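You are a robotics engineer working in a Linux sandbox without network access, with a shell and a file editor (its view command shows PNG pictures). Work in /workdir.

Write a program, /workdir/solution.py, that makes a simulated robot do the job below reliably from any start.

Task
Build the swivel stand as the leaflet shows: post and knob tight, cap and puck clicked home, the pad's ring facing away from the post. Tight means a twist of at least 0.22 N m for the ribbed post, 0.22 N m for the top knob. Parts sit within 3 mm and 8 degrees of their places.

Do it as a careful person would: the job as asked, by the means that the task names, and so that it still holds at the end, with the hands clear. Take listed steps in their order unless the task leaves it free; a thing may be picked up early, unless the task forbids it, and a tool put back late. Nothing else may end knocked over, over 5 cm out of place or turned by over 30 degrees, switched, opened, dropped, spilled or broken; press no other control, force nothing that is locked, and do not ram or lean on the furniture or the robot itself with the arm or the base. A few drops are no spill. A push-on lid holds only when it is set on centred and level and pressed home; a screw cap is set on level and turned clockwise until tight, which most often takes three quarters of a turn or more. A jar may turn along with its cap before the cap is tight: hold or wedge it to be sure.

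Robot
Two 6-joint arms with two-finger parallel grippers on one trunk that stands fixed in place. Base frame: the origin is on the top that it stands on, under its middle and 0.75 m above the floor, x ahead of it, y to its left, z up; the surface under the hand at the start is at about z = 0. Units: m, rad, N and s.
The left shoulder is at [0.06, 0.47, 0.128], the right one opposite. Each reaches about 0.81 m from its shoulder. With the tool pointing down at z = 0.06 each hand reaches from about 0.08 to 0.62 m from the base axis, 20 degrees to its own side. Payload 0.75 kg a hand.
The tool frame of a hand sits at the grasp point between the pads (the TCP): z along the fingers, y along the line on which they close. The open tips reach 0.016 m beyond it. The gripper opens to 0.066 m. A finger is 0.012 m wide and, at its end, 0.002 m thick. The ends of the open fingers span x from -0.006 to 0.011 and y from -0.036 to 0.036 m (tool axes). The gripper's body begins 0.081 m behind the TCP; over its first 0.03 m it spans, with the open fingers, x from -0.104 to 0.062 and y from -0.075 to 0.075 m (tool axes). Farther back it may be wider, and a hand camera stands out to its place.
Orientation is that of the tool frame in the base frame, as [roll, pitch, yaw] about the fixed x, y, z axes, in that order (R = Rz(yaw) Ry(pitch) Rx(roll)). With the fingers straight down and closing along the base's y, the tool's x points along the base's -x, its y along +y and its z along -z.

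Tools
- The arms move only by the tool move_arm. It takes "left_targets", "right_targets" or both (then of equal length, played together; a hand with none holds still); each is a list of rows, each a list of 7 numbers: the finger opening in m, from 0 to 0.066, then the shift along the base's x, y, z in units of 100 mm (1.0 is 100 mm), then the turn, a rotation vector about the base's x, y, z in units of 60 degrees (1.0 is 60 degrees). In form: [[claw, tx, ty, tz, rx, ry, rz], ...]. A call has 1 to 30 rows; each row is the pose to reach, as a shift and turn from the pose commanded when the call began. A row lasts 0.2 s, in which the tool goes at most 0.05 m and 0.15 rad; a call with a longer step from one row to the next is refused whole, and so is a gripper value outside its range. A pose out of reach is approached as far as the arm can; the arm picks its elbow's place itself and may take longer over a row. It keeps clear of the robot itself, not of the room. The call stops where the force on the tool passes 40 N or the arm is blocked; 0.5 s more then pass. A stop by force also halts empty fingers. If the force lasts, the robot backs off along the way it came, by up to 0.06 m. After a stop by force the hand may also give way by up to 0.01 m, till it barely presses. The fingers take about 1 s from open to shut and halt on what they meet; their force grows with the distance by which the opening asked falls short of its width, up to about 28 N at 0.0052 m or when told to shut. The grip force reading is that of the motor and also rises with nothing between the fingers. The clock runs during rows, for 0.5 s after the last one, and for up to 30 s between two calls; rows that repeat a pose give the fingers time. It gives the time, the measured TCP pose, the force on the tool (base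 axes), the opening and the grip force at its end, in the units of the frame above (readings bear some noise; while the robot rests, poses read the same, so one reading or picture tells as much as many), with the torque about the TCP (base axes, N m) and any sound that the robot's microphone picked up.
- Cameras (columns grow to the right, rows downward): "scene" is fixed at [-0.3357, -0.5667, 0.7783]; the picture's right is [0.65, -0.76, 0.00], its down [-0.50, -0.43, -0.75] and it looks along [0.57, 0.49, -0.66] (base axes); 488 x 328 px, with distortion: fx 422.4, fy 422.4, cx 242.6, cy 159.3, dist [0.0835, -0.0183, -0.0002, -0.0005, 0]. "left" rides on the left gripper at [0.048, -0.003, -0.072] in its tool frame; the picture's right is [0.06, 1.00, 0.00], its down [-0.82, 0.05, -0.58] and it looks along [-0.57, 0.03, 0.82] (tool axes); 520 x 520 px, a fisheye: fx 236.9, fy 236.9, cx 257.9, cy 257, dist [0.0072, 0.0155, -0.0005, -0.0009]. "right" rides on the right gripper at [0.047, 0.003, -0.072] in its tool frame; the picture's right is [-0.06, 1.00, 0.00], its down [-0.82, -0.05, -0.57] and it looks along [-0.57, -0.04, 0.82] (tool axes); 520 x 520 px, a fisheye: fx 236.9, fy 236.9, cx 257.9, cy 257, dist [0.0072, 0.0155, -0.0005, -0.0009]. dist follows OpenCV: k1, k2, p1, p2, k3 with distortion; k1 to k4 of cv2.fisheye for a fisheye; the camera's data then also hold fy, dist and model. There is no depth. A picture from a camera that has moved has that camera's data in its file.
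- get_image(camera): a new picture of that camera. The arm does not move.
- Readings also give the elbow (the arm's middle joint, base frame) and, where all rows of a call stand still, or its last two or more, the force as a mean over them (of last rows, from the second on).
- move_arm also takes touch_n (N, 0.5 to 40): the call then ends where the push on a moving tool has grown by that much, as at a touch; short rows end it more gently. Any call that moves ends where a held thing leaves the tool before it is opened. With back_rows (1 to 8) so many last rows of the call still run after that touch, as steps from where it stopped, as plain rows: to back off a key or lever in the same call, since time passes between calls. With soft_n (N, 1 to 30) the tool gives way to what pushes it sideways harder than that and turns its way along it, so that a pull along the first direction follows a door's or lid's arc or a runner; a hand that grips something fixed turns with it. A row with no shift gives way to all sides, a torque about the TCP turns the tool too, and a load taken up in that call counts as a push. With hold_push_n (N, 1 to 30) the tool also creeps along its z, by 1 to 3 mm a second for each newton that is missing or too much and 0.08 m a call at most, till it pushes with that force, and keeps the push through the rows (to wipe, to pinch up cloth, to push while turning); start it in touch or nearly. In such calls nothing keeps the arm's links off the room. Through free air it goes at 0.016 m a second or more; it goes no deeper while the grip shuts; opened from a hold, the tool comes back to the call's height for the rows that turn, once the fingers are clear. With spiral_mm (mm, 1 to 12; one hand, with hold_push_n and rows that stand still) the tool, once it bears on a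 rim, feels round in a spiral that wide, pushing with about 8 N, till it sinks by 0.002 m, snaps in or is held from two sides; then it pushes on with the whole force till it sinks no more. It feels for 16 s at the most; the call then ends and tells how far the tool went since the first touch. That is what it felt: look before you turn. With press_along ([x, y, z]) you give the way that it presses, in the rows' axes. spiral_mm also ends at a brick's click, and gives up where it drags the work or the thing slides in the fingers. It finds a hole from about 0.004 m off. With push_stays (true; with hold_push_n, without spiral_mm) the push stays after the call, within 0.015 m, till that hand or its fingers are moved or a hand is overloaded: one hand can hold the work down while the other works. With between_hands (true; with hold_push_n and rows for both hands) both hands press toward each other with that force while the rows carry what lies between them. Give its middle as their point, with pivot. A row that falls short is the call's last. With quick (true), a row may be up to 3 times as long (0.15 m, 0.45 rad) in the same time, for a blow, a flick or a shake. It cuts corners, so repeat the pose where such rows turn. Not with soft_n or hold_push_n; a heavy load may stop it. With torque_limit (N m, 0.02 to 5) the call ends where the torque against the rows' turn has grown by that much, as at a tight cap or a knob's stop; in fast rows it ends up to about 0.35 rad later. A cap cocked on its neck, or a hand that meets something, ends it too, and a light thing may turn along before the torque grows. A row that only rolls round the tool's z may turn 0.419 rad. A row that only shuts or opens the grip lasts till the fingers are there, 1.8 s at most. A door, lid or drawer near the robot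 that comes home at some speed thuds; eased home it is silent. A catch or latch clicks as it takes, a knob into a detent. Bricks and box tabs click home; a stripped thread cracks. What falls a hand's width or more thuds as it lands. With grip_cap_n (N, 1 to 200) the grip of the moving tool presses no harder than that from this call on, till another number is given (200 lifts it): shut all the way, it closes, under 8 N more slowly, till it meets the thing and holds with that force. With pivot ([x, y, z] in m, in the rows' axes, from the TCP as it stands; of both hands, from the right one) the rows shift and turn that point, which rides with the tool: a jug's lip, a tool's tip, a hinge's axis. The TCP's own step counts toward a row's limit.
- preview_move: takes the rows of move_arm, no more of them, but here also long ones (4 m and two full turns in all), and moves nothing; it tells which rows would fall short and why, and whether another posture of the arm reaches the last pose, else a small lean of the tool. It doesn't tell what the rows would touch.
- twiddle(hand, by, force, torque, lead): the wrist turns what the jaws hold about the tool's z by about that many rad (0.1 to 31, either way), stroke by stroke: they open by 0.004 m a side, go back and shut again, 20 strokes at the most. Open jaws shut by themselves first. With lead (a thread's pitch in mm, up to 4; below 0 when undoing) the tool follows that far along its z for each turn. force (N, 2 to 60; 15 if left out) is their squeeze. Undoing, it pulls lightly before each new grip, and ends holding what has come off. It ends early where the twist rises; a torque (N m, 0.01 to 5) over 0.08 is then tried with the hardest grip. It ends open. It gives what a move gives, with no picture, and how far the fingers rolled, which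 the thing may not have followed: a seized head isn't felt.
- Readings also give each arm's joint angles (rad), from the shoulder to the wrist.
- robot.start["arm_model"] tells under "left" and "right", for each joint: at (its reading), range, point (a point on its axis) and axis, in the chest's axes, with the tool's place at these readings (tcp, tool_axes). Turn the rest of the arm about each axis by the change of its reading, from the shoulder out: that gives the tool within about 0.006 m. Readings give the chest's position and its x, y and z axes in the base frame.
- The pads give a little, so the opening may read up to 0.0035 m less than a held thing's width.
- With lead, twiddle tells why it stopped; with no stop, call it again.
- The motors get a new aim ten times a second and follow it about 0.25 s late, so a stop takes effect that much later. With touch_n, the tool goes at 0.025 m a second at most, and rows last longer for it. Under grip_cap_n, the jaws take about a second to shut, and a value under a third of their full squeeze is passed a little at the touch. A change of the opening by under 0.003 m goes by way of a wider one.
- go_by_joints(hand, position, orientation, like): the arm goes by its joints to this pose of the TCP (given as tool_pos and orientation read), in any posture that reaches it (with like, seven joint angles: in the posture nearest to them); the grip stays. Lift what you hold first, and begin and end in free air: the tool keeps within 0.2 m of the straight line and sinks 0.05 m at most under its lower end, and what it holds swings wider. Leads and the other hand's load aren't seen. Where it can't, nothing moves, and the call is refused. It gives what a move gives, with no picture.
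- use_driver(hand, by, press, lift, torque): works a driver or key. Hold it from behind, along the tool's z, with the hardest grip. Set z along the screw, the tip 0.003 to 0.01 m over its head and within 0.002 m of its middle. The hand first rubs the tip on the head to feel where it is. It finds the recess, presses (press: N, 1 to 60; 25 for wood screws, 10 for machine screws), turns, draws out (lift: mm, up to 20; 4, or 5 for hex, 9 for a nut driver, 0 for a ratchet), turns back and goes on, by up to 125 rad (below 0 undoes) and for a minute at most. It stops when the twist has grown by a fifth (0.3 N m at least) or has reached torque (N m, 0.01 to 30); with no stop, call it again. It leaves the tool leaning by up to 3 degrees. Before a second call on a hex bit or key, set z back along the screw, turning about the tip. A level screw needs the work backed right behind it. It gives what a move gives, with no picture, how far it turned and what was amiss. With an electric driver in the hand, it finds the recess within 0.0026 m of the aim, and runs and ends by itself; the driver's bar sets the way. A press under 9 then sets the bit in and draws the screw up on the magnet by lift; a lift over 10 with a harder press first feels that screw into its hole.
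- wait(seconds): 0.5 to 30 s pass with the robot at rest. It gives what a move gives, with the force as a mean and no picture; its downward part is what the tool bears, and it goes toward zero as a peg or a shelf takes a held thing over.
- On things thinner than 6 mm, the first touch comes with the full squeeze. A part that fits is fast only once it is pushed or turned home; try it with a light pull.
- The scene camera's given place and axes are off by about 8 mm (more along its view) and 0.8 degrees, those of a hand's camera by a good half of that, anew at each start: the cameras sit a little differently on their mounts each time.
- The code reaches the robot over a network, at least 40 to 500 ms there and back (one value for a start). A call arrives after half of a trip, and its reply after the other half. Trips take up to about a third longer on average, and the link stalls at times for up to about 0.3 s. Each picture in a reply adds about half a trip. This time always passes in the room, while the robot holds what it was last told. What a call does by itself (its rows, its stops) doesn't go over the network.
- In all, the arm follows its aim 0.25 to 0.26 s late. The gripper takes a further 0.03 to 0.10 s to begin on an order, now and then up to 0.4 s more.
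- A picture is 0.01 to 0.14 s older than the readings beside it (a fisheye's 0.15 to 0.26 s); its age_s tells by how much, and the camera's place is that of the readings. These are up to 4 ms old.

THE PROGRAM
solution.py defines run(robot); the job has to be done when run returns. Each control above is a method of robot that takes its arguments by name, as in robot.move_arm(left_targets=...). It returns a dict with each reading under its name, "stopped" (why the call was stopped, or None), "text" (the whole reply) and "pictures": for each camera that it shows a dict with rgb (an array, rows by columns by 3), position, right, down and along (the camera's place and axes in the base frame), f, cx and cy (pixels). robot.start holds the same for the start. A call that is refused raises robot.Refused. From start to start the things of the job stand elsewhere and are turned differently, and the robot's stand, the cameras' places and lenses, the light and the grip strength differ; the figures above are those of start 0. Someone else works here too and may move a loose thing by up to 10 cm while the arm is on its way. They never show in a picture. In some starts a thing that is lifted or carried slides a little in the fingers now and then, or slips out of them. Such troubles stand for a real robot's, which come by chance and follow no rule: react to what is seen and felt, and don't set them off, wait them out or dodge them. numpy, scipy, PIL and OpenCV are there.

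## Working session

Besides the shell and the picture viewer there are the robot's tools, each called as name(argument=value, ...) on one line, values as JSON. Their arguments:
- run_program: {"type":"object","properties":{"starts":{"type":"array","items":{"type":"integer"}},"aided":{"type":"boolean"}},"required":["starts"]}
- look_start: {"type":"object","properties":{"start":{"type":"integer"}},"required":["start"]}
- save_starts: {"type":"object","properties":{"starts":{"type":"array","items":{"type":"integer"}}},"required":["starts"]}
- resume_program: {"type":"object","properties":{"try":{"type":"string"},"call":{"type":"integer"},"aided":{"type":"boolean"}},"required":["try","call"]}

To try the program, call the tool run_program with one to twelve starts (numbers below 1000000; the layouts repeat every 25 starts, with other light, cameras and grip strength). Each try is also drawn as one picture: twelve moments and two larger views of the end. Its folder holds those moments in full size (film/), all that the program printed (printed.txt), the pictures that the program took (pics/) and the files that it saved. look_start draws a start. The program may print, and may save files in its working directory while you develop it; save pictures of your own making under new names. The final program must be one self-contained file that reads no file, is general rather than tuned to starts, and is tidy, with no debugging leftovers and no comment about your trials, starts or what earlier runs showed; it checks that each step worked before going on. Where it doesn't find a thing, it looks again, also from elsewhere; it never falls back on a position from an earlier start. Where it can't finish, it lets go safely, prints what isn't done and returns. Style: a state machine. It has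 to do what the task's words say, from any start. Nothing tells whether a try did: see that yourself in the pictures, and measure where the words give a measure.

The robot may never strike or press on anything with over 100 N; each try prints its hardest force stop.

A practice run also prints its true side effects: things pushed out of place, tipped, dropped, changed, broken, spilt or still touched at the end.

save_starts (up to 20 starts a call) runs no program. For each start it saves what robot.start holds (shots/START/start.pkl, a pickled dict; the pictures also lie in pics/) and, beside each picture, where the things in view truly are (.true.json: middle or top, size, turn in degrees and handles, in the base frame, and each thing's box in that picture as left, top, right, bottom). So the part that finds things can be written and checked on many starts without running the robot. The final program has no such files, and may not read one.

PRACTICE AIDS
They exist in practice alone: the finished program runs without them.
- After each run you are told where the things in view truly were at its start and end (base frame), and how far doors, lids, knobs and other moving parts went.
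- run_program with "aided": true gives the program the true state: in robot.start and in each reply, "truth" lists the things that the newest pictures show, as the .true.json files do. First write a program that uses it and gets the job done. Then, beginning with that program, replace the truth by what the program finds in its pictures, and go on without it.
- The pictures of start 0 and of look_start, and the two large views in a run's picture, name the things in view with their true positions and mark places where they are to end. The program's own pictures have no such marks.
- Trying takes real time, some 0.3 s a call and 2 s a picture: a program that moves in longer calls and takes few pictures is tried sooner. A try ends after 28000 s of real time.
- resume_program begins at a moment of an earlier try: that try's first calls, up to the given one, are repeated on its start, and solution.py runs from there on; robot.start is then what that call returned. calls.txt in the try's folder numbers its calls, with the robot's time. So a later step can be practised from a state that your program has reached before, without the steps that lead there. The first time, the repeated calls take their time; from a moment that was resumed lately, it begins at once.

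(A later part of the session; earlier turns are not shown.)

```bash
cd /workdir; cat src/f_find.py src/g_plan.py
```

```text
# ---------------------------------------------------------------- finding parts on the table

CELL = 2 * MM
# The turns (degrees) at which a kind's footprint is sought, and further ones that give the same footprint.
FOOTPRINT_TURNS = {"collar": range(0, 360, 10), "link": range(0, 180, 6), "socket": range(0, 180, 30),
                   "holder": range(0, 180, 6), "leaflet": range(-20, 21, 2)}
ALIASES = {"plate": range(0, 90, 15), "stand": range(0, 360, 15), "link": (0, 180), "holder": (0, 180),
           "socket": (0, 45, 90, 135)}
WHITE_TO_TABLE = 1.25
TALL = ("cradle", "socket", "post")


def hidden_by(bodies, photo):
    """Which pixels of the photo the bodies cover."""
    camera, size = photo.camera, photo.free.shape[0]
    pixels = np.indices((size // 2, size // 2))[::-1].reshape(2, -1).T * 2 + 0.5
    depth = cast(bodies, camera[:3, 3], photo.lens.rays(pixels) @ camera[:3, :3].T)[0]
    covered = np.isfinite(depth).astype(np.uint8).reshape(size // 2, -1)
    return cv2.dilate(cv2.resize(covered, (size, size), interpolation=cv2.INTER_NEAREST), np.ones((5, 5), np.uint8))


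def corners(solids):
    return np.vstack([apply(s.frame, list(itertools.product(*np.c_[-s.half, s.half], (s.low, s.high)))) for s in solids])


def turned_on_table(solids, yaw):
    """The pose in which the thing stands on the table's origin with its middle."""
    points = corners(solids)
    return pose(R=rz(yaw)) @ pose((points.min(0) + points.max(0)) * [-0.5, -0.5, 0])


def footprint(solids, T):
    """A template that rewards clutter under the thing and bare table round it."""
    half = int(abs(apply(T, corners(solids))[:, :2]).max() / CELL) + 6
    grid = (np.indices((2 * half + 1,) * 2).reshape(2, -1).T - half) * CELL
    depth = cast([Body("", solids, T)], 20 * UP, unit(np.c_[grid, np.full(len(grid), -20.0)]))[0]
    inside = np.isfinite(depth).reshape(2 * half + 1, -1).astype(np.float32)
    near, far = (cv2.dilate(inside, cv2.getStructuringElement(cv2.MORPH_ELLIPSE, (n, n))) for n in (3, 11))
    return (inside / inside.sum() - (far - near) / (far - near).sum()) / 2


def dimmest(body, bodies, photos):
    """The least brightness in the photos of a disc's top, against that of the table round it."""
    ring, ratios = np.array([rz(a * DEG)[:, 0] for a in range(0, 360, 15)]), [1.0]
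    top, beside = apply(body.T, (6 * ring + 12 * UP) * MM), apply(body.T, 32 * MM * ring)
    for photo in photos:
        eye, levels = photo.camera[:3, 3], []
        for points in (top, beside):
            pixels = photo.lens.project(apply(inverse(photo.camera), points))
            plain = (photo.shows(pixels) & (cast(bodies, eye, unit(points - eye))[0] > norm(points - eye) - 0.01)
                     & ((sample(photo.clutter, pixels) > 0.5) == (points is top)))
            levels += [np.median(sample(photo.colour, pixels)[plain, 2])] if plain.mean() > 0.5 else []
        if len(levels) == 2 and unit(eye - body.T[:3, 3])[2] > 0.3:
            ratios.append(levels[0] / levels[1] / WHITE_TO_TABLE)
    return min(ratios)


class Search:
    """Looks for parts in what some photos show besides the bodies already known."""

    def __init__(self, known, photos):
        self.known, self.photos = known, photos
        self.cameras = {photo: photo.camera for photo in photos}
        self.open = {photo: photo.free & ~hidden_by(known, photo) for photo in photos}
        self.low, self.high = self.occupancy(5 * MM), self.occupancy(18 * MM)

    def occupancy(self, height):
        """A plan of the table at that height: 1 for clutter, -1 for none and 0 where no photo tells."""
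        grid = np.stack(np.meshgrid(*map(np.arange, TABLE_LOW, TABLE_HIGH, (CELL, CELL)), [height], indexing="ij"), -1)[:, :, 0]
        total = weights = 0
        for photo, camera in self.cameras.items():
            points = apply(inverse(camera), grid)
            pixels = photo.lens.project(points)
            weight = sample(self.open[photo], pixels, cv2.INTER_NEAREST) * np.minimum(camera[2, 3] / norm(points), 0.85) ** 4
            total, weights = total + weight * sample(photo.clutter, pixels), weights + weight
        sure = np.clip((total / (weights + 1e-9) - 0.55) / 0.25, -1, 1)
        return (sure * np.minimum(1, weights / 0.08) * on_free_table(grid)).astype(np.float32)

    def guesses(self, kind, solids, count):
        plan, yaws = self.high if kind in TALL else self.low, np.array(FOOTPRINT_TURNS.get(kind, (0,))) * DEG
        aliases = ALIASES.get("stand" if kind == "plate" and len(solids) > len(SHAPES[kind]) else kind, (0,))
        matches = np.array([cv2.filter2D(plan, -1, footprint(solids, turned_on_table(solids, yaw)),
                                         borderType=cv2.BORDER_CONSTANT) for yaw in yaws])
        best = matches.max(0)
        for _ in range(count):
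            row, column = np.unravel_index(best.argmax(), best.shape)
            if best[row, column] < 0.35:
                return
            yaw, place = yaws[matches[:, row, column].argmax()], np.r_[TABLE_LOW + CELL * np.array([row, column]), 0]
            yield [Body(kind, solids, shifted(turned_on_table(solids, yaw + a * DEG), place)) for a in aliases]
            cv2.circle(best, (int(column), int(row)), 10, 0, -1)

    def best_photos(self, body, count=4):
        def merit(photo):
            sight = apply(inverse(self.cameras[photo]), body.T[:3, 3] + [[0, 0, 0.01], [0.012, 0, 0], [-0.006, 0.01, 0], [-0.006, -0.01, 0]])
            return sample(self.open[photo], photo.lens.project(sight), cv2.INTER_NEAREST).mean() ** 2 / norm(sight[0])
        return [photo for photo in sorted(self.photos, key=merit, reverse=True)[:count] if merit(photo) > 0]

    def fit(self, body):
        """Slide and turn the body onto the edges near it; gives how well it then explains the photos."""
        photos, prior = self.best_photos(body), np.diag(spread(6, 15) ** 2)
        bodies = [body] + [other for other in self.known if norm(other.T[:2, 3] - body.T[:2, 3]) < 0.25]
        for reach in (6, 3, 2):
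            views = {photo: find_edges(photo, [body], bodies, reach) for photo in photos}
            for _ in range(3):
                terms = [edges[body].normal_equations(self.cameras[photo], body.T, reach / 2) for photo, edges in views.items()]
                H, g = sum((t[0] for t in terms), np.zeros((6, 6))), sum((t[1] for t in terms), np.zeros(6))
                body.local = nudged(body.local, -np.linalg.solve(np.eye(6) + prior @ H, prior @ g))
        outline = np.mean([agreement({photo: views[photo]}, [body], 1.5, 0) for photo in photos] or 0)
        paint = np.mean([self.likeness(body, photo) for photo in photos] or 0)
        body.detail = outline, paint  # DEV
        return (outline + paint) / 2

    def likeness(self, body, photo):
        """How well (0 to 1) the colours on and round the body suit its paints."""
        camera = self.cameras[photo]
        outline = photo.lens.project(apply(inverse(camera) @ body.T, body.corners))
        low, high = (np.clip(a, 0, len(photo.free) - 1).astype(int) for a in (outline.min(0) - 7, outline.max(0) + 7))
        window = np.s_[low[1]:high[1] + 1, low[0]:high[0] + 1]
        pixels = np.mgrid[window][::-1].transpose(1, 2, 0)
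        paint = cast([body], camera[:3, 3], photo.lens.rays(pixels.reshape(-1, 2)) @ camera[:3, :3].T)[1].reshape(pixels.shape[:2])
        red, green, blue = cv2.split(photo.colour[window])
        clutter, usable = photo.clutter[window], self.open[photo][window] > 0
        near, far = (cv2.dilate((paint > 0).astype(np.uint8), np.ones((n, n), np.uint8)) > 0 for n in (3, 11))
        dark, reddish = np.clip((0.95 - red) / 0.2, 0, 1), np.clip(red / (green + 0.01) - 1.8, 0, 1)
        bright = np.clip((red - 0.6) / 0.3, 0, 1) * clutter * (1 - reddish)
        white = np.exp(-0.5 * ((blue - 1.13) / 0.14) ** 2)
        suits = np.select([(paint == DARK) | (paint == DARK_SIDE), paint == WHITE, paint == STEEL, paint == RED, paint >= CREAM],
                          [dark, bright * (0.4 + 0.6 * white), bright * (1 - 0.3 * white), reddish, bright], -1)
        on, beside = usable & (suits >= 0), usable & far & ~near
        return suits[on].sum() / (on.sum() + 1) * (1 - clutter[beside].sum() / (beside.sum() + 1))

    def find(self, wanted, least):
        """A pose for as many of the wanted bodies as can be made out with at least that score."""
        spots, fits = [], {}
        for kind, solids in {body.kind: body.solids for body in wanted}.items():
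            for trials in self.guesses(kind, solids, len(wanted) + 3):
                score, body = max(((self.fit(body), body) for body in trials), key=lambda fit: fit[0])
                spot = next((k for k, p in enumerate(spots) if norm(p - body.T[:2, 3]) < 0.02), len(spots))
                spots[spot:spot + 1] = spots[spot:spot + 1] or [body.T[:2, 3]]
                if score > fits.get((kind, spot), (least,))[0]:
                    fits[kind, spot] = score, body.T
        scores = np.array([[fits.get((body.kind, k), (0,))[0] for k in range(len(spots))] for body in wanted])
        self.fits = fits  # DEV
        note("   search", [(wanted[i].kind, round(float(scores[i, k]), 2)) for i, k in zip(*linear_sum_assignment(-scores))])  # DEV
        return {i: fits[wanted[i].kind, k][1] for i, k in zip(*linear_sum_assignment(-scores)) if scores[i, k] > 0}


# ---------------------------------------------------------------- the leaflet's steps

ANY_TURN = tuple(range(0, 360, 15))
LEANS = (0, 10, -10, 20, -20, 30, -30, 40, -40)


@dataclass(frozen=True)
class Grip:
    """How a part is held: the finger tips' place on it and its width there (mm), and the hand's headings.
    Some grips will only do for carrying it, not for fitting it."""
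    tips: tuple
    width: float
    headings: tuple = ANY_TURN
    most_lean: float = 40
    fits: bool = True

    @property
    def opening(self):
        return min(OPEN, (self.width + 20) * MM)

    def tool(self, heading, lean, screw=False):
        """The tool's pose in the part's frame; what is to be screwed is held on the wrist's axis."""
        rise = 5 * (np.cos(lean * DEG) + abs(np.sin(lean * DEG)))
        pinch = pose((np.array(self.tips) + rise * UP) * MM, rz(heading * DEG) @ ry(-lean * DEG) @ DOWN)
        return pinch @ pose((0 if screw else -3 * MM, 0, -11 * MM))


GRIPS = {
    "plate": [Grip((0, 0, 26), 21.5)], "slug": [Grip((0, 0, 6.5), 27)], "cover": [Grip((0, 0, 27), 40, most_lean=30)],
    "trim": [Grip((0, 0, 2), 41)], "post": [Grip((0, 0, 20), 38)], "glide": [Grip((0, 0, 2), 38)],
    "collar": [Grip((0, 0, 6), 47, (5, 95, 185, 275))], "knob": [Grip((0, 0, 4), 37.5)],
    "cradle": [Grip((0, 0, 16), 35.5)], "puck": [Grip((0, 0, 5.5), 27.5)], "cap": [Grip((0, 0, 2.5), 17.5)],
    "link": [Grip((0, 0, 4), 21, (0, 180))] + [Grip((x, 0, 4), 17, (0, 180), fits=False) for x in (-45, -72)],
    "socket": [Grip((0, 0, 22), 20, (0, 180)), Grip((0, 0, 22), 31.5, (90, 270))],
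    "pad": [Grip((0, 0, 103), 7.5, (0, 180))],
}
# The stand is carried by the topmost thing that is fixed to its plate, once the named part is on.
STAND_GRIPS = {"knob": Grip((0, 0, 127), 37.5), "post": Grip((0, 0, 123), 6.5), "cover": Grip((0, 0, 49), 6.5)}


@dataclass(eq=False)
class Step:
    """A part goes onto its carrier from above. Sizes in mm: its seat there, and the heights above the seat
    at which it has to find its way onto a pin or into a hole. A frail carrier must not be pushed on."""
    name: str
    kind: str
    carrier: str
    seat: tuple
    entries: tuple
    turns: tuple = ANY_TURN
    fixing: str = "rests"
    frail: bool = False
    body: Body = None
    done: bool = False
    moves: int = 0
    setbacks: int = 0
    silent_presses: int = 0

    def nearest_seat(self, local):
        """The right pose on the carrier that is nearest to the given one."""
        yaws = [yaw_of(local)] if self.turns == ANY_TURN else np.array(self.turns) * DEG
        return pose(np.array(self.seat) * MM, rz(min(yaws, key=lambda yaw: abs(wrap(yaw - yaw_of(local))))))

    def sits(self, above=2.5):
        """Whether the part is square on its seat, or at most that many mm above it."""
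        if not (self.body and self.body.parent and self.body.parent.kind == self.carrier):
            return False
        error = twist_between(self.nearest_seat(self.body.local), self.body.local)
        return norm(error[:2]) < 2.5 * MM and error[2] < above * MM and norm(error[3:]) < 7 * DEG


def leaflet_steps():
    return [Step(f"slug {k + 1}", "slug", "plate", (*at, 8), (4.5,)) for k, at in enumerate(POCKETS)] + [
        Step("cover", "cover", "plate", (0, 0, 5), (55, 24)),
        Step("trim ring", "trim", "plate", (0, 0, 39), (21, 6.5)),
        Step("post", "post", "plate", (0, 0, 47), (13,), fixing="screws"),
        Step("lower glide ring", "glide", "post", (0, 0, 40), (46, 32)),
        Step("collar", "collar", "post", (0, 0, 48), (38, 24)),
        Step("upper glide ring", "glide", "post", (0, 0, 66), (20, 6)),
        Step("knob", "knob", "post", (0, 0, 73.7), (12.5,), fixing="screws"),
        Step("cradle", "cradle", "collar", (*ROUND_PIN, 10), (13,)),
        Step("link", "link", "collar", (*SQUARE_PIN, 10.3), (24, 15), turns=(0,)),
        Step("puck", "puck", "cradle", (0, 0, 21.5), (4,), fixing="clicks"),
        Step("cap", "cap", "collar", (*SQUARE_PIN, 26.3), (8,), fixing="clicks"),
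        Step("socket", "socket", "link", (*LINK_PIN, 16), (11,), turns=(0, 180), frail=True),
        Step("pad", "pad", "socket", (0, 0, 14), (22, 12), turns=(0,), frail=True)]


PAD_IN_HOLDER = Step("pad", "pad", "holder", (0, 0, 7), (21,), turns=(0, 180))


# ---------------------------------------------------------------- keeping clear of things

WALL_X, WALL_Y = 0.705, 0.612
PASSING, CLOSE = 14 * MM, 2.5 * MM


def lattice(low, high, step):
    """Points on the surface of a box, from mm."""
    axes = [np.linspace(a, b, int(np.ceil((b - a) / step)) + 1) for a, b in zip(low, high)]
    points = np.array(list(itertools.product(*axes)))
    return points[(np.isclose(points, low) | np.isclose(points, high)).any(1)] * MM


HAND_BODY = np.vstack([lattice((-45, -80, -125), (66, 80, -76), 23), lattice((-130, -40, -160), (-45, 40, -76), 23),
                       lattice((30, -22, -76), (72, 22, -54), 22), lattice((-50, -50, -250), (50, 50, -150), 50)])
FINGER_BODY = np.array([(x, y, 16 - back) for back in (0, 5, 11, 18, 26, 36, 48, 62, 78)
                        for x in np.linspace(-1.5 - 0.37 * back, 9 + 0.22 * back, 3)
                        for y in (0, min(2.5 + 0.47 * back, 40))]) * MM


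@lru_cache
def hand_points(opening):
    return np.vstack([HAND_BODY] + [finger_points(FINGER_BODY, opening, side) for side in (1, -1)])


def surface_points(solids):
    return np.vstack([s.points(np.c_[rim, np.full(len(rim), level), np.zeros(len(rim))])[0]
                      for s in solids for rim in [s.rim(0.012)] for level in (0, 1)])


def clearance(points, bodies, far=0.05):
    """The least distance from the points to the bodies, the walls, the mast and the arms' feet."""
    least = min(far, WALL_X - points[:, 0].max(), WALL_Y - points[:, 1].max())
    low, high = points.min(0) - far, points.max(0) + far
    for body in bodies + FURNITURE:
        T = body.T
        box_corners = apply(T, body.corners)
        first, last = box_corners.min(0), box_corners.max(0)
        if (first < high).all() and (last > low).all():
            near = points[((points > first - far) & (points < last + far)).all(1)]
            for solid in body.solids:
                least = solid.distance(apply(inverse(T @ solid.frame), near)).min(initial=least)
    return least


FURNITURE = [Body("mast", [disc(56, 0, 30, DARK), disc(32, 0, 1000, DARK)], pose())] + [
    Body("foot", [box((102, 102), 75, 0, 20, DARK), disc(72, 0, 170, DARK)], pose(SHOULDER[hand] * [1, 1, 0])) for hand in HANDS]


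def posture_margin(arm, q):
    """Below zero where a joint is beyond its limit or the upper arm leans back too near the wall."""
    corner = SHOULDER[arm.hand] + rz(SIDE[arm.hand] * q[0])[:, 0] * 0.3 * np.sin(q[1])
    return min((q - JOINT_MIN).min(), (JOINT_MAX - q).min(), 10 * (WALL_Y - 0.065 - corner[1]))


def pose_cost(arm, T, rise, points, obstacles, reserve=1.0):
    """How awkward it is to come down from that far above onto the pose T; infinite where it can't be done
    with some reach and room in reserve."""
    postures = [arm.joints(shifted(T, height * UP)) for height in (0, rise)]
    margin = min(posture_margin(arm, q) for q in postures)
    if margin < 0.06 * min(reserve, 1):
        return np.inf
    swept = np.array([apply(T, points) + height * UP for height in np.arange(0, rise + 0.01, 0.015)])
    tips, rest = (clearance(np.vstack(swept[:, (points[:, 2] > -3 * MM) == tip]), obstacles, 0.02) for tip in (True, False))
    if min(tips, rest) < CLOSE * reserve or swept[..., 2].min() < 0:
        return np.inf
    return (0.25 * abs(postures[0][5]) + abs(postures[0][3]) + 6 * max(0, 0.35 - margin)
            + 120 * max(0, 0.01 - tips) + 1e4 * (0.02 - rest) ** 2)


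def viewpoint(arm, place, across, hands, bodies):
    """A pose from which the arm's camera sees the place well against the table, looking square to the vector
    across and clear of the other hand at each of its stations; None if there is none."""
    spots = place + np.array(list(itertools.product((-15, 15), (-15, 15), (-10, 25)))) * MM
    ahead, points, best, least = place - SHOULDER[arm.hand], hand_points(OPEN), None, np.inf
    for distance, swing, slope in itertools.product(np.arange(0.15, 0.34, 0.03), range(-75, 76, 15), (20, 35)):
        facing = rz(np.arctan2(ahead[1], ahead[0]) + swing * DEG)
        eye = place - distance * (facing @ ry(slope * DEG))[:, 0]
        cost = 20 * distance + 0.01 * (slope + abs(swing)) + (facing[:, 0] @ across) ** 2
        if cost < least:
            hidden = cast(bodies, eye, unit(spots - eye))[0] < norm(spots - eye) - 0.04
            cost += 3 * hidden.mean() + 1.5 * (1 - on_free_table(ground(pose(eye), unit(spots - eye), 0)).mean())
        for lean, roll in itertools.product((10, 25, 40), range(-90, 91, 30)) if cost < least else ():
            T = pose(eye, facing @ ry(-lean * DEG) @ DOWN @ rz(roll * DEG)) @ pose(-arm.mount[:3, 3])
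            sights = unit(apply(inverse(T @ arm.mount), np.vstack([spots, place * [1, 1, 0]])))
            shown = sample(arm.view, arm.lens.project(sights), cv2.INTER_NEAREST) * (sights[:, 2] > 0.5)
            total = cost + 6 * (1 - shown.mean()) + 3 * (1 - sights[:, 2].mean())
            if shown.mean() > 0.7 and total < least and arm.joints(T)[0] < 1.6 and clearance(apply(T, points), hands) > 0.035:
                total += 0.5 * pose_cost(arm, shifted(T, -0.02 * UP), 0.06, points, bodies, 8)
                if total < least:
                    best, least = T, total
    return best


def hand_pose(hand, x, y, z, heading, lean=0):
    """A pose of the left hand with the fingers down, or its mirror image for the right."""
    return pose((x, -SIDE[hand] * y, z), rz(-SIDE[hand] * heading * DEG) @ ry(-lean * DEG) @ DOWN)


def find_route(arm, goal, points, obstacles, floor):
    """Joint angles along a way to the goal on which the points of the hand stay clear, or None. Ways that
    cross the table above the height floor are preferred."""
    start, dice = arm.T, np.random.default_rng(0)
    wanted = min([PASSING] + [clearance(apply(T, points), obstacles) - MM for T in (start, goal)])
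    least_margin = min(0, posture_margin(arm, arm.q))

    def raised(T, height):
        return shifted(T, max(0, height - T[2, 3]) * UP)

    def detour():
        share, bearing, reach = dice.uniform(), dice.uniform(0, 1.5), dice.uniform(0.28, 0.48)
        via = hand_pose(arm.hand, 0.06 + reach * np.cos(bearing), 0.47 - reach * np.sin(bearing), dice.uniform(0.08, 0.3), -bearing / DEG)
        roll = SIDE[arm.hand] * (share * arm.q[5] + (1 - share) * arm.joints(goal)[5])
        return [shifted(start, dice.choice([0, 0.04, 0.1]) * UP), via @ pose(R=rz(roll)),
                shifted(goal, dice.choice([0, 0.04, 0.1]) * UP), goal]

    def length(way):
        places = np.array([T[:3, 3] for T in [start] + way])
        legs, too_low = np.diff(places, axis=0), np.minimum(places[1:, 2], places[:-1, 2]) < floor + hang
        return norm(legs).sum() + 0.05 * len(way) + (too_low & (norm(legs[:, :2]) > 0.03)).any()

    hang = start[2, 3] - apply(start, points)[:, 2].min()
    ways = [[raised(start, z), raised(goal, z), goal] for z in np.arange(min(start[2, 3], goal[2, 3]), 0.32, 0.02)]
    for way in sorted(ways + [detour() for _ in range(250)], key=length):
        path = [arm.q]
        for T in way:
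            path += arm.line(path[-1], T)
        if min(posture_margin(arm, q) for q in path) >= least_margin:
            swept = np.vstack([apply(arm.true_pose(q), points) for q in path])
            if swept[:, 2].min() > min(0.008, apply(start, points)[:, 2].min() - MM) and clearance(swept, obstacles, PASSING) >= wanted:
                return path[1:]
    return None
```

```bash
cd /workdir; cat src/h_task.py
```

```text
# ---------------------------------------------------------------- handling parts

PARK = (0.33, 0.47, 0.24, 0)
VIEWS = ((0.20, 0.10, 0.21, -80), (0.31, 0.04, 0.2, -50), (0.42, 0.13, 0.21, 0, 8), (0.45, 0.28, 0.21, -60),
         (0.47, 0.42, 0.21, 10, 8), (0.30, 0.42, 0.21, 60), (0.33, 0.22, 0.22, 0), (0.19, 0.19, 0.2, -50, -8))
HOVER, CRUISE, DAB, SHALLOW = 15 * MM, 0.1, 4 * MM, 5 * MM
TIGHT, LONGEST_THREAD = 0.33, 50
PLAY = {"collar": spread(0.4, 2.5, 0.5, 0.7), "cradle": spread(0.4, 0, 0.5, 1.2),
        "link": spread(0.4, 2, 0.5, 1.5), "socket": spread(0.4, 2, 0.5, 1.5)}
HAND_SOLIDS = [box((98, 80), 0, -160, -76, DARK, at=(-32, 0)), box((30, 45), 0, -76, -20, DARK),
               box((50, 50), 0, -250, -160, DARK)]
ROLLING_HAND = [disc(136, -160, -76, DARK)]


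@dataclass
class Move:
    """A part, the arm that takes it with the tool's pose on it, where it lay and where it may end."""
    body: Body
    arm: Arm
    grip: Grip
    tool: np.ndarray
    origin: np.ndarray
    goals: list
    step: Step = None
    seat: np.ndarray = None
    eyes: tuple = ()
    tries: int = 0
    sounds_before: int = 0

    def held_well(self):
        """Whether the part still lies in the fingers as it should for being fitted."""
        error = twist_between(inverse(self.tool), self.body.local)
        if self.step.fixing == "screws":
            return norm(error[3:5]) < 3.5 * DEG and norm(error[:2]) < 3 * MM
        return norm(error[3:5]) < 13 * DEG


def collar_headings(place):
    """The collar's turns at which the right arm reaches the parts that go onto it."""
    away = place - SHOULDER["right"]
    return np.arctan2(away[1], away[0]) - np.array([90, 75]) * DEG


def top_of(body):
    return apply(body.T, body.corners)[:, 2].max()


class Fitter:
    """What the two hands can do with the parts."""

    def __init__(self, robot):
        self.steps, self.sounds, self.clues = leaflet_steps(), [], []
        self.arms = [Arm(robot, hand, self.sounds) for hand in HANDS]
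        self.world = World(self.arms)

    def part(self, kind):
        return next((body for body in self.world.bodies if body.kind == kind), None)

    def held(self, arm):
        return next((body for body in self.world.bodies if body.parent is arm), None)

    def others(self, body):
        return self.world.without([body])

    def mate(self, arm):
        return self.arms[arm is self.arms[0]]

    def grips(self, body):
        carried = [other.kind for other in self.world.group(body) if other is not body]
        return next(([grip] for kind, grip in STAND_GRIPS.items() if kind in carried), GRIPS[body.kind])

    def locate(self, bodies, photos, least):
        """Seek the bodies in the photos; tells whether any was found."""
        world = self.world
        found = Search(world.without(world.missed()), photos).find([world.lumped(body) for body in bodies], least)
        for k, T in found.items():
            world.put(bodies[k], None, T, spread(4, 4))
        return bool(found)

    def photograph(self, arm):
        photo, mate = arm.photograph(), self.mate(arm)
        for points in [HAND_BODY] + [finger_points(FINGER_BODY, mate.width, side) for side in (1, -1)]:
            photo.blank_out(apply(mate.T, points))
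        return photo

    def look(self, *arms, guesses=None):
        """Take a photo with each arm, and seek in them whatever is missed; gives each body's agreement."""
        world, photos = self.world, [self.photograph(arm) for arm in arms]
        seen = world.absorb(photos, guesses)
        self.clues = self.clues[-2:] + photos if world.missed() else []
        if self.clues and self.locate(world.missed(), self.clues, 0.58):
            return world.absorb(photos, guesses)
        return seen

    def jog_stand(self):
        """Allow for what a touch may have done to the stand."""
        self.world.loosen(self.part("plate"), spread(0.5, 0.5))
        for step in self.steps:
            if step.done:
                play = PLAY.get(step.kind, spread(0.4, 0, 0.5, 0.4))
                self.world.rattle(step.body, step.nearest_seat(step.body.local), play)

    def stow_pad(self, pad):
        """Take the pad to be in its holder; that is looked at before it is gripped."""
        self.world.put(pad, self.part("holder"), pose(np.array(PAD_IN_HOLDER.seat) * MM), spread(1, 1, 0.3, 1.5))

    def has_clicked(self, move):
        return self.sounds[move.sounds_before:][-1:] == ["snap"]

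    def route(self, arm, goal, opening):
        load, points, floor = self.held(arm), hand_points(max(arm.width, opening or 0)), CRUISE
        if load:
            points = np.vstack([points, apply(load.local, surface_points(self.world.lumped(load).solids))])
            floor = max([top_of(self.world.lumped(body)) + PASSING for body in self.world.missed()], default=0)
        return find_route(arm, goal, points, self.others(load) + [Body("hand", HAND_SOLIDS, self.mate(arm).T)], floor)

    def travel(self, arm, goal, opening=None):
        if not arm.anchored:
            arm.anchor()
        path = self.route(arm, goal, opening)
        if path is None:
            raise Setback(f"the {arm.hand} arm finds no free way")
        arm.opening, arm.hover = arm.opening if opening is None else opening, 0.0
        arm.follow(path)
        arm.hover = goal[2, 3]

    def watch(self, arm, place, across, hands):
        """Take the arm's camera to where it sees the place from the side; tells whether it got there."""
        view = viewpoint(arm, place, across, hands, self.others(self.held(self.mate(arm))))
        if view is None or not self.route(arm, view, OPEN):
            return False
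        self.travel(arm, view, OPEN)
        note("   watch", (apply(view, arm.mount[:3, 3]) - place) * 1e3, arm.q)  # DEV
        return True

    def withdraw(self, arm):
        """Rise straight to the height at which the hand arrived."""
        arm.go(shifted(arm.T, max(arm.hover - arm.T[2, 3], HOVER) * UP), pace=0.5)

    def get_clear(self, arm):
        """After a setback: note a lost part, open the fingers unless they hold one, and rise."""
        load = self.held(arm)
        arm.press(0)
        if load and arm.width < 2.5 * MM:
            (self.stow_pad if load.kind == "pad" else self.world.lose)(load)
        if not arm.opening and not self.held(arm):
            arm.open_to(arm.width + 12 * MM)
        if arm.T[2, 3] < (arm.hover or 0.19) - 8 * MM:
            self.withdraw(arm)

    def park(self, arm):
        home = hand_pose(arm.hand, *PARK)
        if norm(arm.T[:3, 3] - home[:3, 3]) > 0.04:
            self.travel(arm, home)

    def goals(self, step):
        seat = self.part(step.carrier).T @ pose(np.array(step.seat) * MM)
        turns = collar_headings(seat[:3, 3]) - yaw_of(seat) if step.kind == "collar" else np.array(step.turns) * DEG
        return [seat @ pose(R=rz(a)) for a in turns]

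    def rise(self, step):
        """How far above its seat a part arrives: clear of its carrier, and of the knob beside it."""
        carrier, knob = self.part(step.carrier), self.part("knob")
        tops = [top_of(body) for body in (carrier, knob) if body is carrier or body.parent and body is not step.body]
        return max(max(tops) - apply(carrier.T, np.array(step.seat) * MM)[2], step.entries[0] * MM) + HOVER

    def stand_goals(self, site):
        plate, collar = self.part("plate"), self.part("collar")
        if not collar.rests_on(plate):
            return upright_at([site])
        return [pose(site, rz(a + yaw_of(plate.T) - yaw_of(collar.T))) for a in collar_headings(site)]

    def plan_move(self, body, goals, step=None):
        """The best arm and grip for taking the body to one of the goals, or None."""
        screw, rise = bool(step) and step.fixing == "screws", self.rise(step) if step else HOVER
        obstacles, best, least = self.others(body), None, np.inf
        beside = obstacles + [other for other in self.world.group(body) if other.kind not in (body.kind, "post", "knob")]
        for lean, grip, arm in itertools.product((0,) if screw else LEANS, self.grips(body), self.arms):
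            if abs(lean) > grip.most_lean or step and not grip.fits or least < 0.06 * abs(lean) + 0.3:
                continue
            wide, narrow, known = hand_points(grip.opening), hand_points((grip.width + 8) * MM), {}
            for heading in grip.headings:
                tool = grip.tool(heading, lean, screw)
                cost = pose_cost(arm, body.T @ tool, 0.04, wide, beside) + 0.06 * abs(lean)
                for goal in goals if cost < least else ():
                    key = ((goal @ tool).round(3) + 0.0).tobytes()
                    if key not in known:
                        known[key] = pose_cost(arm, shifted(goal @ tool, 3 * MM * UP), rise, narrow, obstacles)
                    if cost + known[key] < least:
                        best, least = Move(body, arm, grip, tool, body.T, goals, step), cost + known[key]
        return best

    def grasp(self, move):
        arm, body, grip, tool = move.arm, move.body, move.grip, move.tool
        self.park(self.mate(arm))
        rise = top_of(self.world.lumped(body)) - apply(body.T, np.array(grip.tips) * MM)[2] + HOVER
        if body.parent:
            rise = max(rise, top_of(body.parent) - body.T[2, 3] + HOVER)
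        self.travel(arm, shifted(body.T @ tool, rise * UP), grip.opening)
        self.world.loosen(body, spread(2, 2))
        seen = self.look(arm)[body] > SEEN
        if not seen and not body.parent:
            self.world.lose(body)
        if not seen or norm((body.T - move.origin)[:3, 3]) > 0.012:
            raise Setback(f"the {body.kind} is not where it was")
        arm.settle(shifted(body.T @ tool, rise * UP), PINCH, 5 * MM, 10 * MM)
        arm.approach(body.T @ tool, PINCH, 6 * MM)
        arm.line_up(body.T @ tool, PINCH, 1.2 * MM)
        arm.swing_down(PINCH, apply(body.T @ tool, PINCH)[2])
        arm.open_to(0)
        note("pick", body.kind, arm.hand, "lean", tilt_of(tool) / DEG, "width", arm.width, "off", twist_between(inverse(tool), inverse(arm.T) @ body.T) * 1e3)  # DEV
        if abs(arm.width - grip.width * MM) > 4.5 * MM:
            raise Setback(f"the fingers missed the {body.kind}")

    def lift(self, move):
        arm, body = move.arm, move.body
        local, wanted, tips = inverse(arm.T) @ body.T, inverse(move.tool), np.array(move.grip.tips) * MM
        between_pads = shifted(wanted, (apply(local, tips) - apply(wanted, tips)) * [1, 0, 1])
        self.world.put(body, arm, between_pads, spread(1, 2, 0.7, 1.5))
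        self.withdraw(arm)
        seen = self.look(arm)
        note("   in hand", seen.get(body), twist_between(wanted, body.local) * 1e3)  # DEV
        if seen[body] < 0.25:
            raise Setback(f"the {body.kind} is not seen in the fingers")

    def best_goal(self, arm, body, goals, rise):
        points, obstacles = hand_points(arm.width + 8 * MM), self.others(body)
        costs = [pose_cost(arm, shifted(goal @ inverse(body.local), 5 * MM * UP), rise - 5 * MM, points, obstacles, 0) for goal in goals]
        if not np.isfinite(min(costs)):
            raise Setback(f"the {body.kind} can't be brought to its place as it is held")
        return goals[np.argmin(costs)]

    def release(self, arm, body, parent, local):
        arm.open_to(arm.width + 12 * MM)
        self.world.put(body, parent, local, spread(0.7, 2, 1, 1) if parent else spread(2, 3))
        arm.hover = arm.T[2, 3] + top_of(self.world.lumped(body)) + HOVER - apply(arm.T, FINGER_BODY)[:, 2].min()
        self.jog_stand()
        self.withdraw(arm)

    def set_down(self, arm, body, goals):
        goal = self.best_goal(arm, body, goals, HOVER)
        self.travel(arm, shifted(goal @ inverse(body.local), 0.02 * UP))
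        self.world.loosen(body, 2 * SLIP)
        self.look(arm)
        arm.go(shifted(goal @ inverse(body.local), -2.5 * MM * UP), pace=0.25, free=False)
        arm.press(0)
        self.release(arm, body, None, standing(body.T))
        self.look(arm)

    def tool_at(self, move, height):
        """The tool's pose when the held part is that far above its seat."""
        return shifted(self.part(move.step.carrier).T @ move.seat @ inverse(move.body.local), height * UP)

    def offset(self, move):
        return (move.body.T - self.part(move.step.carrier).T @ move.seat)[:3, 3]

    def bring(self, move):
        """Take the part above its seat, and the other hand to where it can watch from the side."""
        arm, step, mate = move.arm, move.step, self.mate(move.arm)
        rise = self.rise(step)
        goal = self.best_goal(arm, move.body, self.goals(step), rise)
        move.seat = inverse(self.part(step.carrier).T) @ goal
        hands = [Body("hand", HAND_SOLIDS, self.tool_at(move, height)) for height in (0, rise)]
        if step.fixing == "screws":
            hands.append(Body("hand", ROLLING_HAND, hands[0].T))
        if clearance(apply(mate.T, HAND_BODY), hands) < 0.025:
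            self.park(mate)
        self.travel(arm, self.tool_at(move, rise))
        move.eyes, place = (arm,), goal[:3, 3] + step.entries[-1] * MM * UP
        # A hand's own camera tells least along the tool's x; past the pad it sees nothing of the seat.
        for across in (3 * hands[0].T[:3, :2] if step.kind == "pad" else hands[0].T[:3, :1]).T:
            slip = 2.5 if len(move.eyes) == 1 else 0
            if self.watch(mate, place, across, hands):
                move.eyes = (arm, mate)
            self.observe(move, slip)

    def observe(self, move, slip):
        """Look at the held part and its carrier, and make sure that it can still go on."""
        body, carrier = move.body, self.part(move.step.carrier)
        self.jog_stand()
        self.world.loosen(body, slip * SLIP)
        seen = self.look(*move.eyes)
        note("      look", seen[body], seen[carrier], self.offset(move) * 1e3, truth_offset(body, carrier))  # DEV
        if seen[carrier] < 0.2 or norm(self.offset(move)[:2]) > 0.015:
            raise Setback(f"the {carrier.kind} is not where it was")
        if seen[body] < 0.2 or not move.held_well():
            raise Setback(f"the {body.kind} has shifted in the fingers")
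        self.best_goal(move.arm, body, [carrier.T @ move.seat], self.offset(move)[2] + HOVER)

    @staticmethod
    def coax(arm):
        """Push and wriggle, so that a bevel that rests on a rim slides in."""
        arm.press(11)
        for twist in (0.1, -0.2, 0.1):
            arm.roll_to(arm.roll + twist)
        arm.press(4)

    def find_entry(self, move, entry, within):
        """Dab the part down, round about where its way in should be, until it sinks below that height."""
        arm, body = move.arm, move.body
        arm.approach(self.tool_at(move, entry), body.local[:3, 3], min(7 * MM, self.offset(move)[2] - entry))
        arm.line_up(self.tool_at(move, entry), body.local[:3, 3], 3 * within)
        self.observe(move, 0.5)
        for attempt in range(10):
            foot, aside = body.local[:3, 3], 0.45 * MM * np.sqrt(max(0, attempt - 1)) * rz(2.4 * attempt)[:, 0]
            aim = shifted(self.tool_at(move, entry), aside)
            arm.line_up(aim, foot, within)
            arm.swing_down(foot, apply(aim, foot)[2] + 1.5 * MM)
            before = self.offset(move)  # DEV
            arm.swing_on(foot, apply(aim, foot)[2] - DAB)
            note("   peck", before * 1e3, self.offset(move) * 1e3, "entry", entry * 1e3, "F", arm.reply[arm.hand + "_force"])  # DEV
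            if entry < SHALLOW and self.offset(move)[2] > entry - DAB / 2 and norm(self.offset(move)[:2]) < 1.5 * MM:
                self.coax(arm)
                note("   coax", self.offset(move) * 1e3)  # DEV
            self.observe(move, 0.7)
            if self.offset(move)[2] < entry - DAB / 2 or self.has_clicked(move):
                return
        raise Setback(f"the {move.step.name} does not go on")

    def insert(self, move):
        arm, body, step = move.arm, move.body, move.step
        arm.settle(self.tool_at(move, self.offset(move)[2]), body.local[:3, 3], 4 * MM, 10 * MM)
        for entry in step.entries:
            self.find_entry(move, entry * MM, (0.4 if entry == step.entries[-1] or step.frail else 1.2) * MM)
        if step.frail:
            arm.swing_on(body.local[:3, 3], body.T[2, 3] - self.offset(move)[2] + 2.5 * MM)
            self.observe(move, 1)
        elif step.entries[-1] * MM > SHALLOW:
            arm.go(self.tool_at(move, -3 * MM), pace=0.2, free=False)
        note("   down", self.offset(move) * 1e3, "F", arm.reply[arm.hand + "_force"])  # DEV
        if step.fixing == "rests" and self.offset(move)[2] > max(6, step.entries[-1] / 2) * MM:
            raise Setback(f"the {step.name} sticks on its way down")

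    def free_rolls(self, arm, body):
        """The least and the most that the wrist can roll to where it is."""
        points, obstacles, ends = np.vstack([HAND_BODY]), self.others(body), []
        for way in (-1, 1):
            angle = arm.roll
            while way * angle < 2.6 and clearance(apply(arm.T @ pose(R=rz(angle + way * 0.1 - arm.roll)), points), obstacles) > 0.01:
                angle += way * 0.1
            ends.append(angle)
        return ends

    def stroke(self, arm, last, running):
        """Roll clockwise under a light push; tells whether the twist grew to tight over the running ones.
        For the last twist a harder push keeps the stand from turning along."""
        arm.press(9)
        while arm.roll < last - 0.01:
            free, torque = np.median(running), arm.roll_to(min(arm.roll + 0.375, last))
            note("      roll", arm.roll, torque, arm.T[:3, 3] * 1e3, arm.reply[arm.hand + "_force"], true_of("plate", 0)[2], true_of("collar", 0)[2])  # DEV
            running.append(min(torque, 0.15))
            if torque > free + 0.15:
                arm.press(21)
                torques = [torque]
                while len(torques) < 12 and arm.roll < last + 0.2 and torques[-1] > free + 0.1:
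                    torques.append(arm.roll_to(arm.roll + 0.05))
                    if len(torques) > 3 and np.mean(torques[-3:]) > free + TIGHT:
                        note("      twist", torques, true_of("plate", 0)[2], arm.reply[arm.hand + "_force"])  # DEV
                        return True
                note("      twist", torques, true_of("plate", 0)[2], arm.reply[arm.hand + "_force"])  # DEV
        return False

    def screw(self, move):
        """Turn the part down its thread, stroke by stroke, until it is tight."""
        arm, body, carrier = move.arm, move.body, self.part(move.step.carrier)
        world, plate, running = self.world, self.part("plate"), [0.1]
        first, last = self.free_rolls(arm, body)
        above = arm.T[2, 3] - body.T[2, 3]
        for _ in range(int(LONGEST_THREAD / max(last - first, 1)) + 2):
            height = arm.T[2, 3] - above - (carrier.T @ move.seat)[2, 3]
            world.put(body, carrier, shifted(move.seat, height * UP), spread(0.3, 0, 1))
            before, tight = arm.T, self.stroke(arm, last, running)
            arm.press(0)
            moved = (arm.T - before)[:3, 3]
            plate.local, body.local = shifted(plate.local, moved * [1, 1, 0]), shifted(body.local, moved * UP)
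            world.loosen(plate, spread(2, 3))
            note("   stroke", height * 1e3, moved * 1e3, true_of(body.kind, 0))  # DEV
            if tight:
                return
            arm.open_to(arm.width + 12 * MM)
            arm.roll_to(first)
            if not self.look(*move.eyes)[plate] > SEEN:
                raise Setback("the stand has moved")
            upright = rz(yaw_of(arm.T[:3, :3] @ DOWN)) @ DOWN
            arm.settle(pose(body.T[:3, 3] + above * UP, upright), np.zeros(3), 0.8 * MM, 1.5 * MM)
            arm.open_to(0)
        raise Setback(f"the {body.kind} does not come tight")
```

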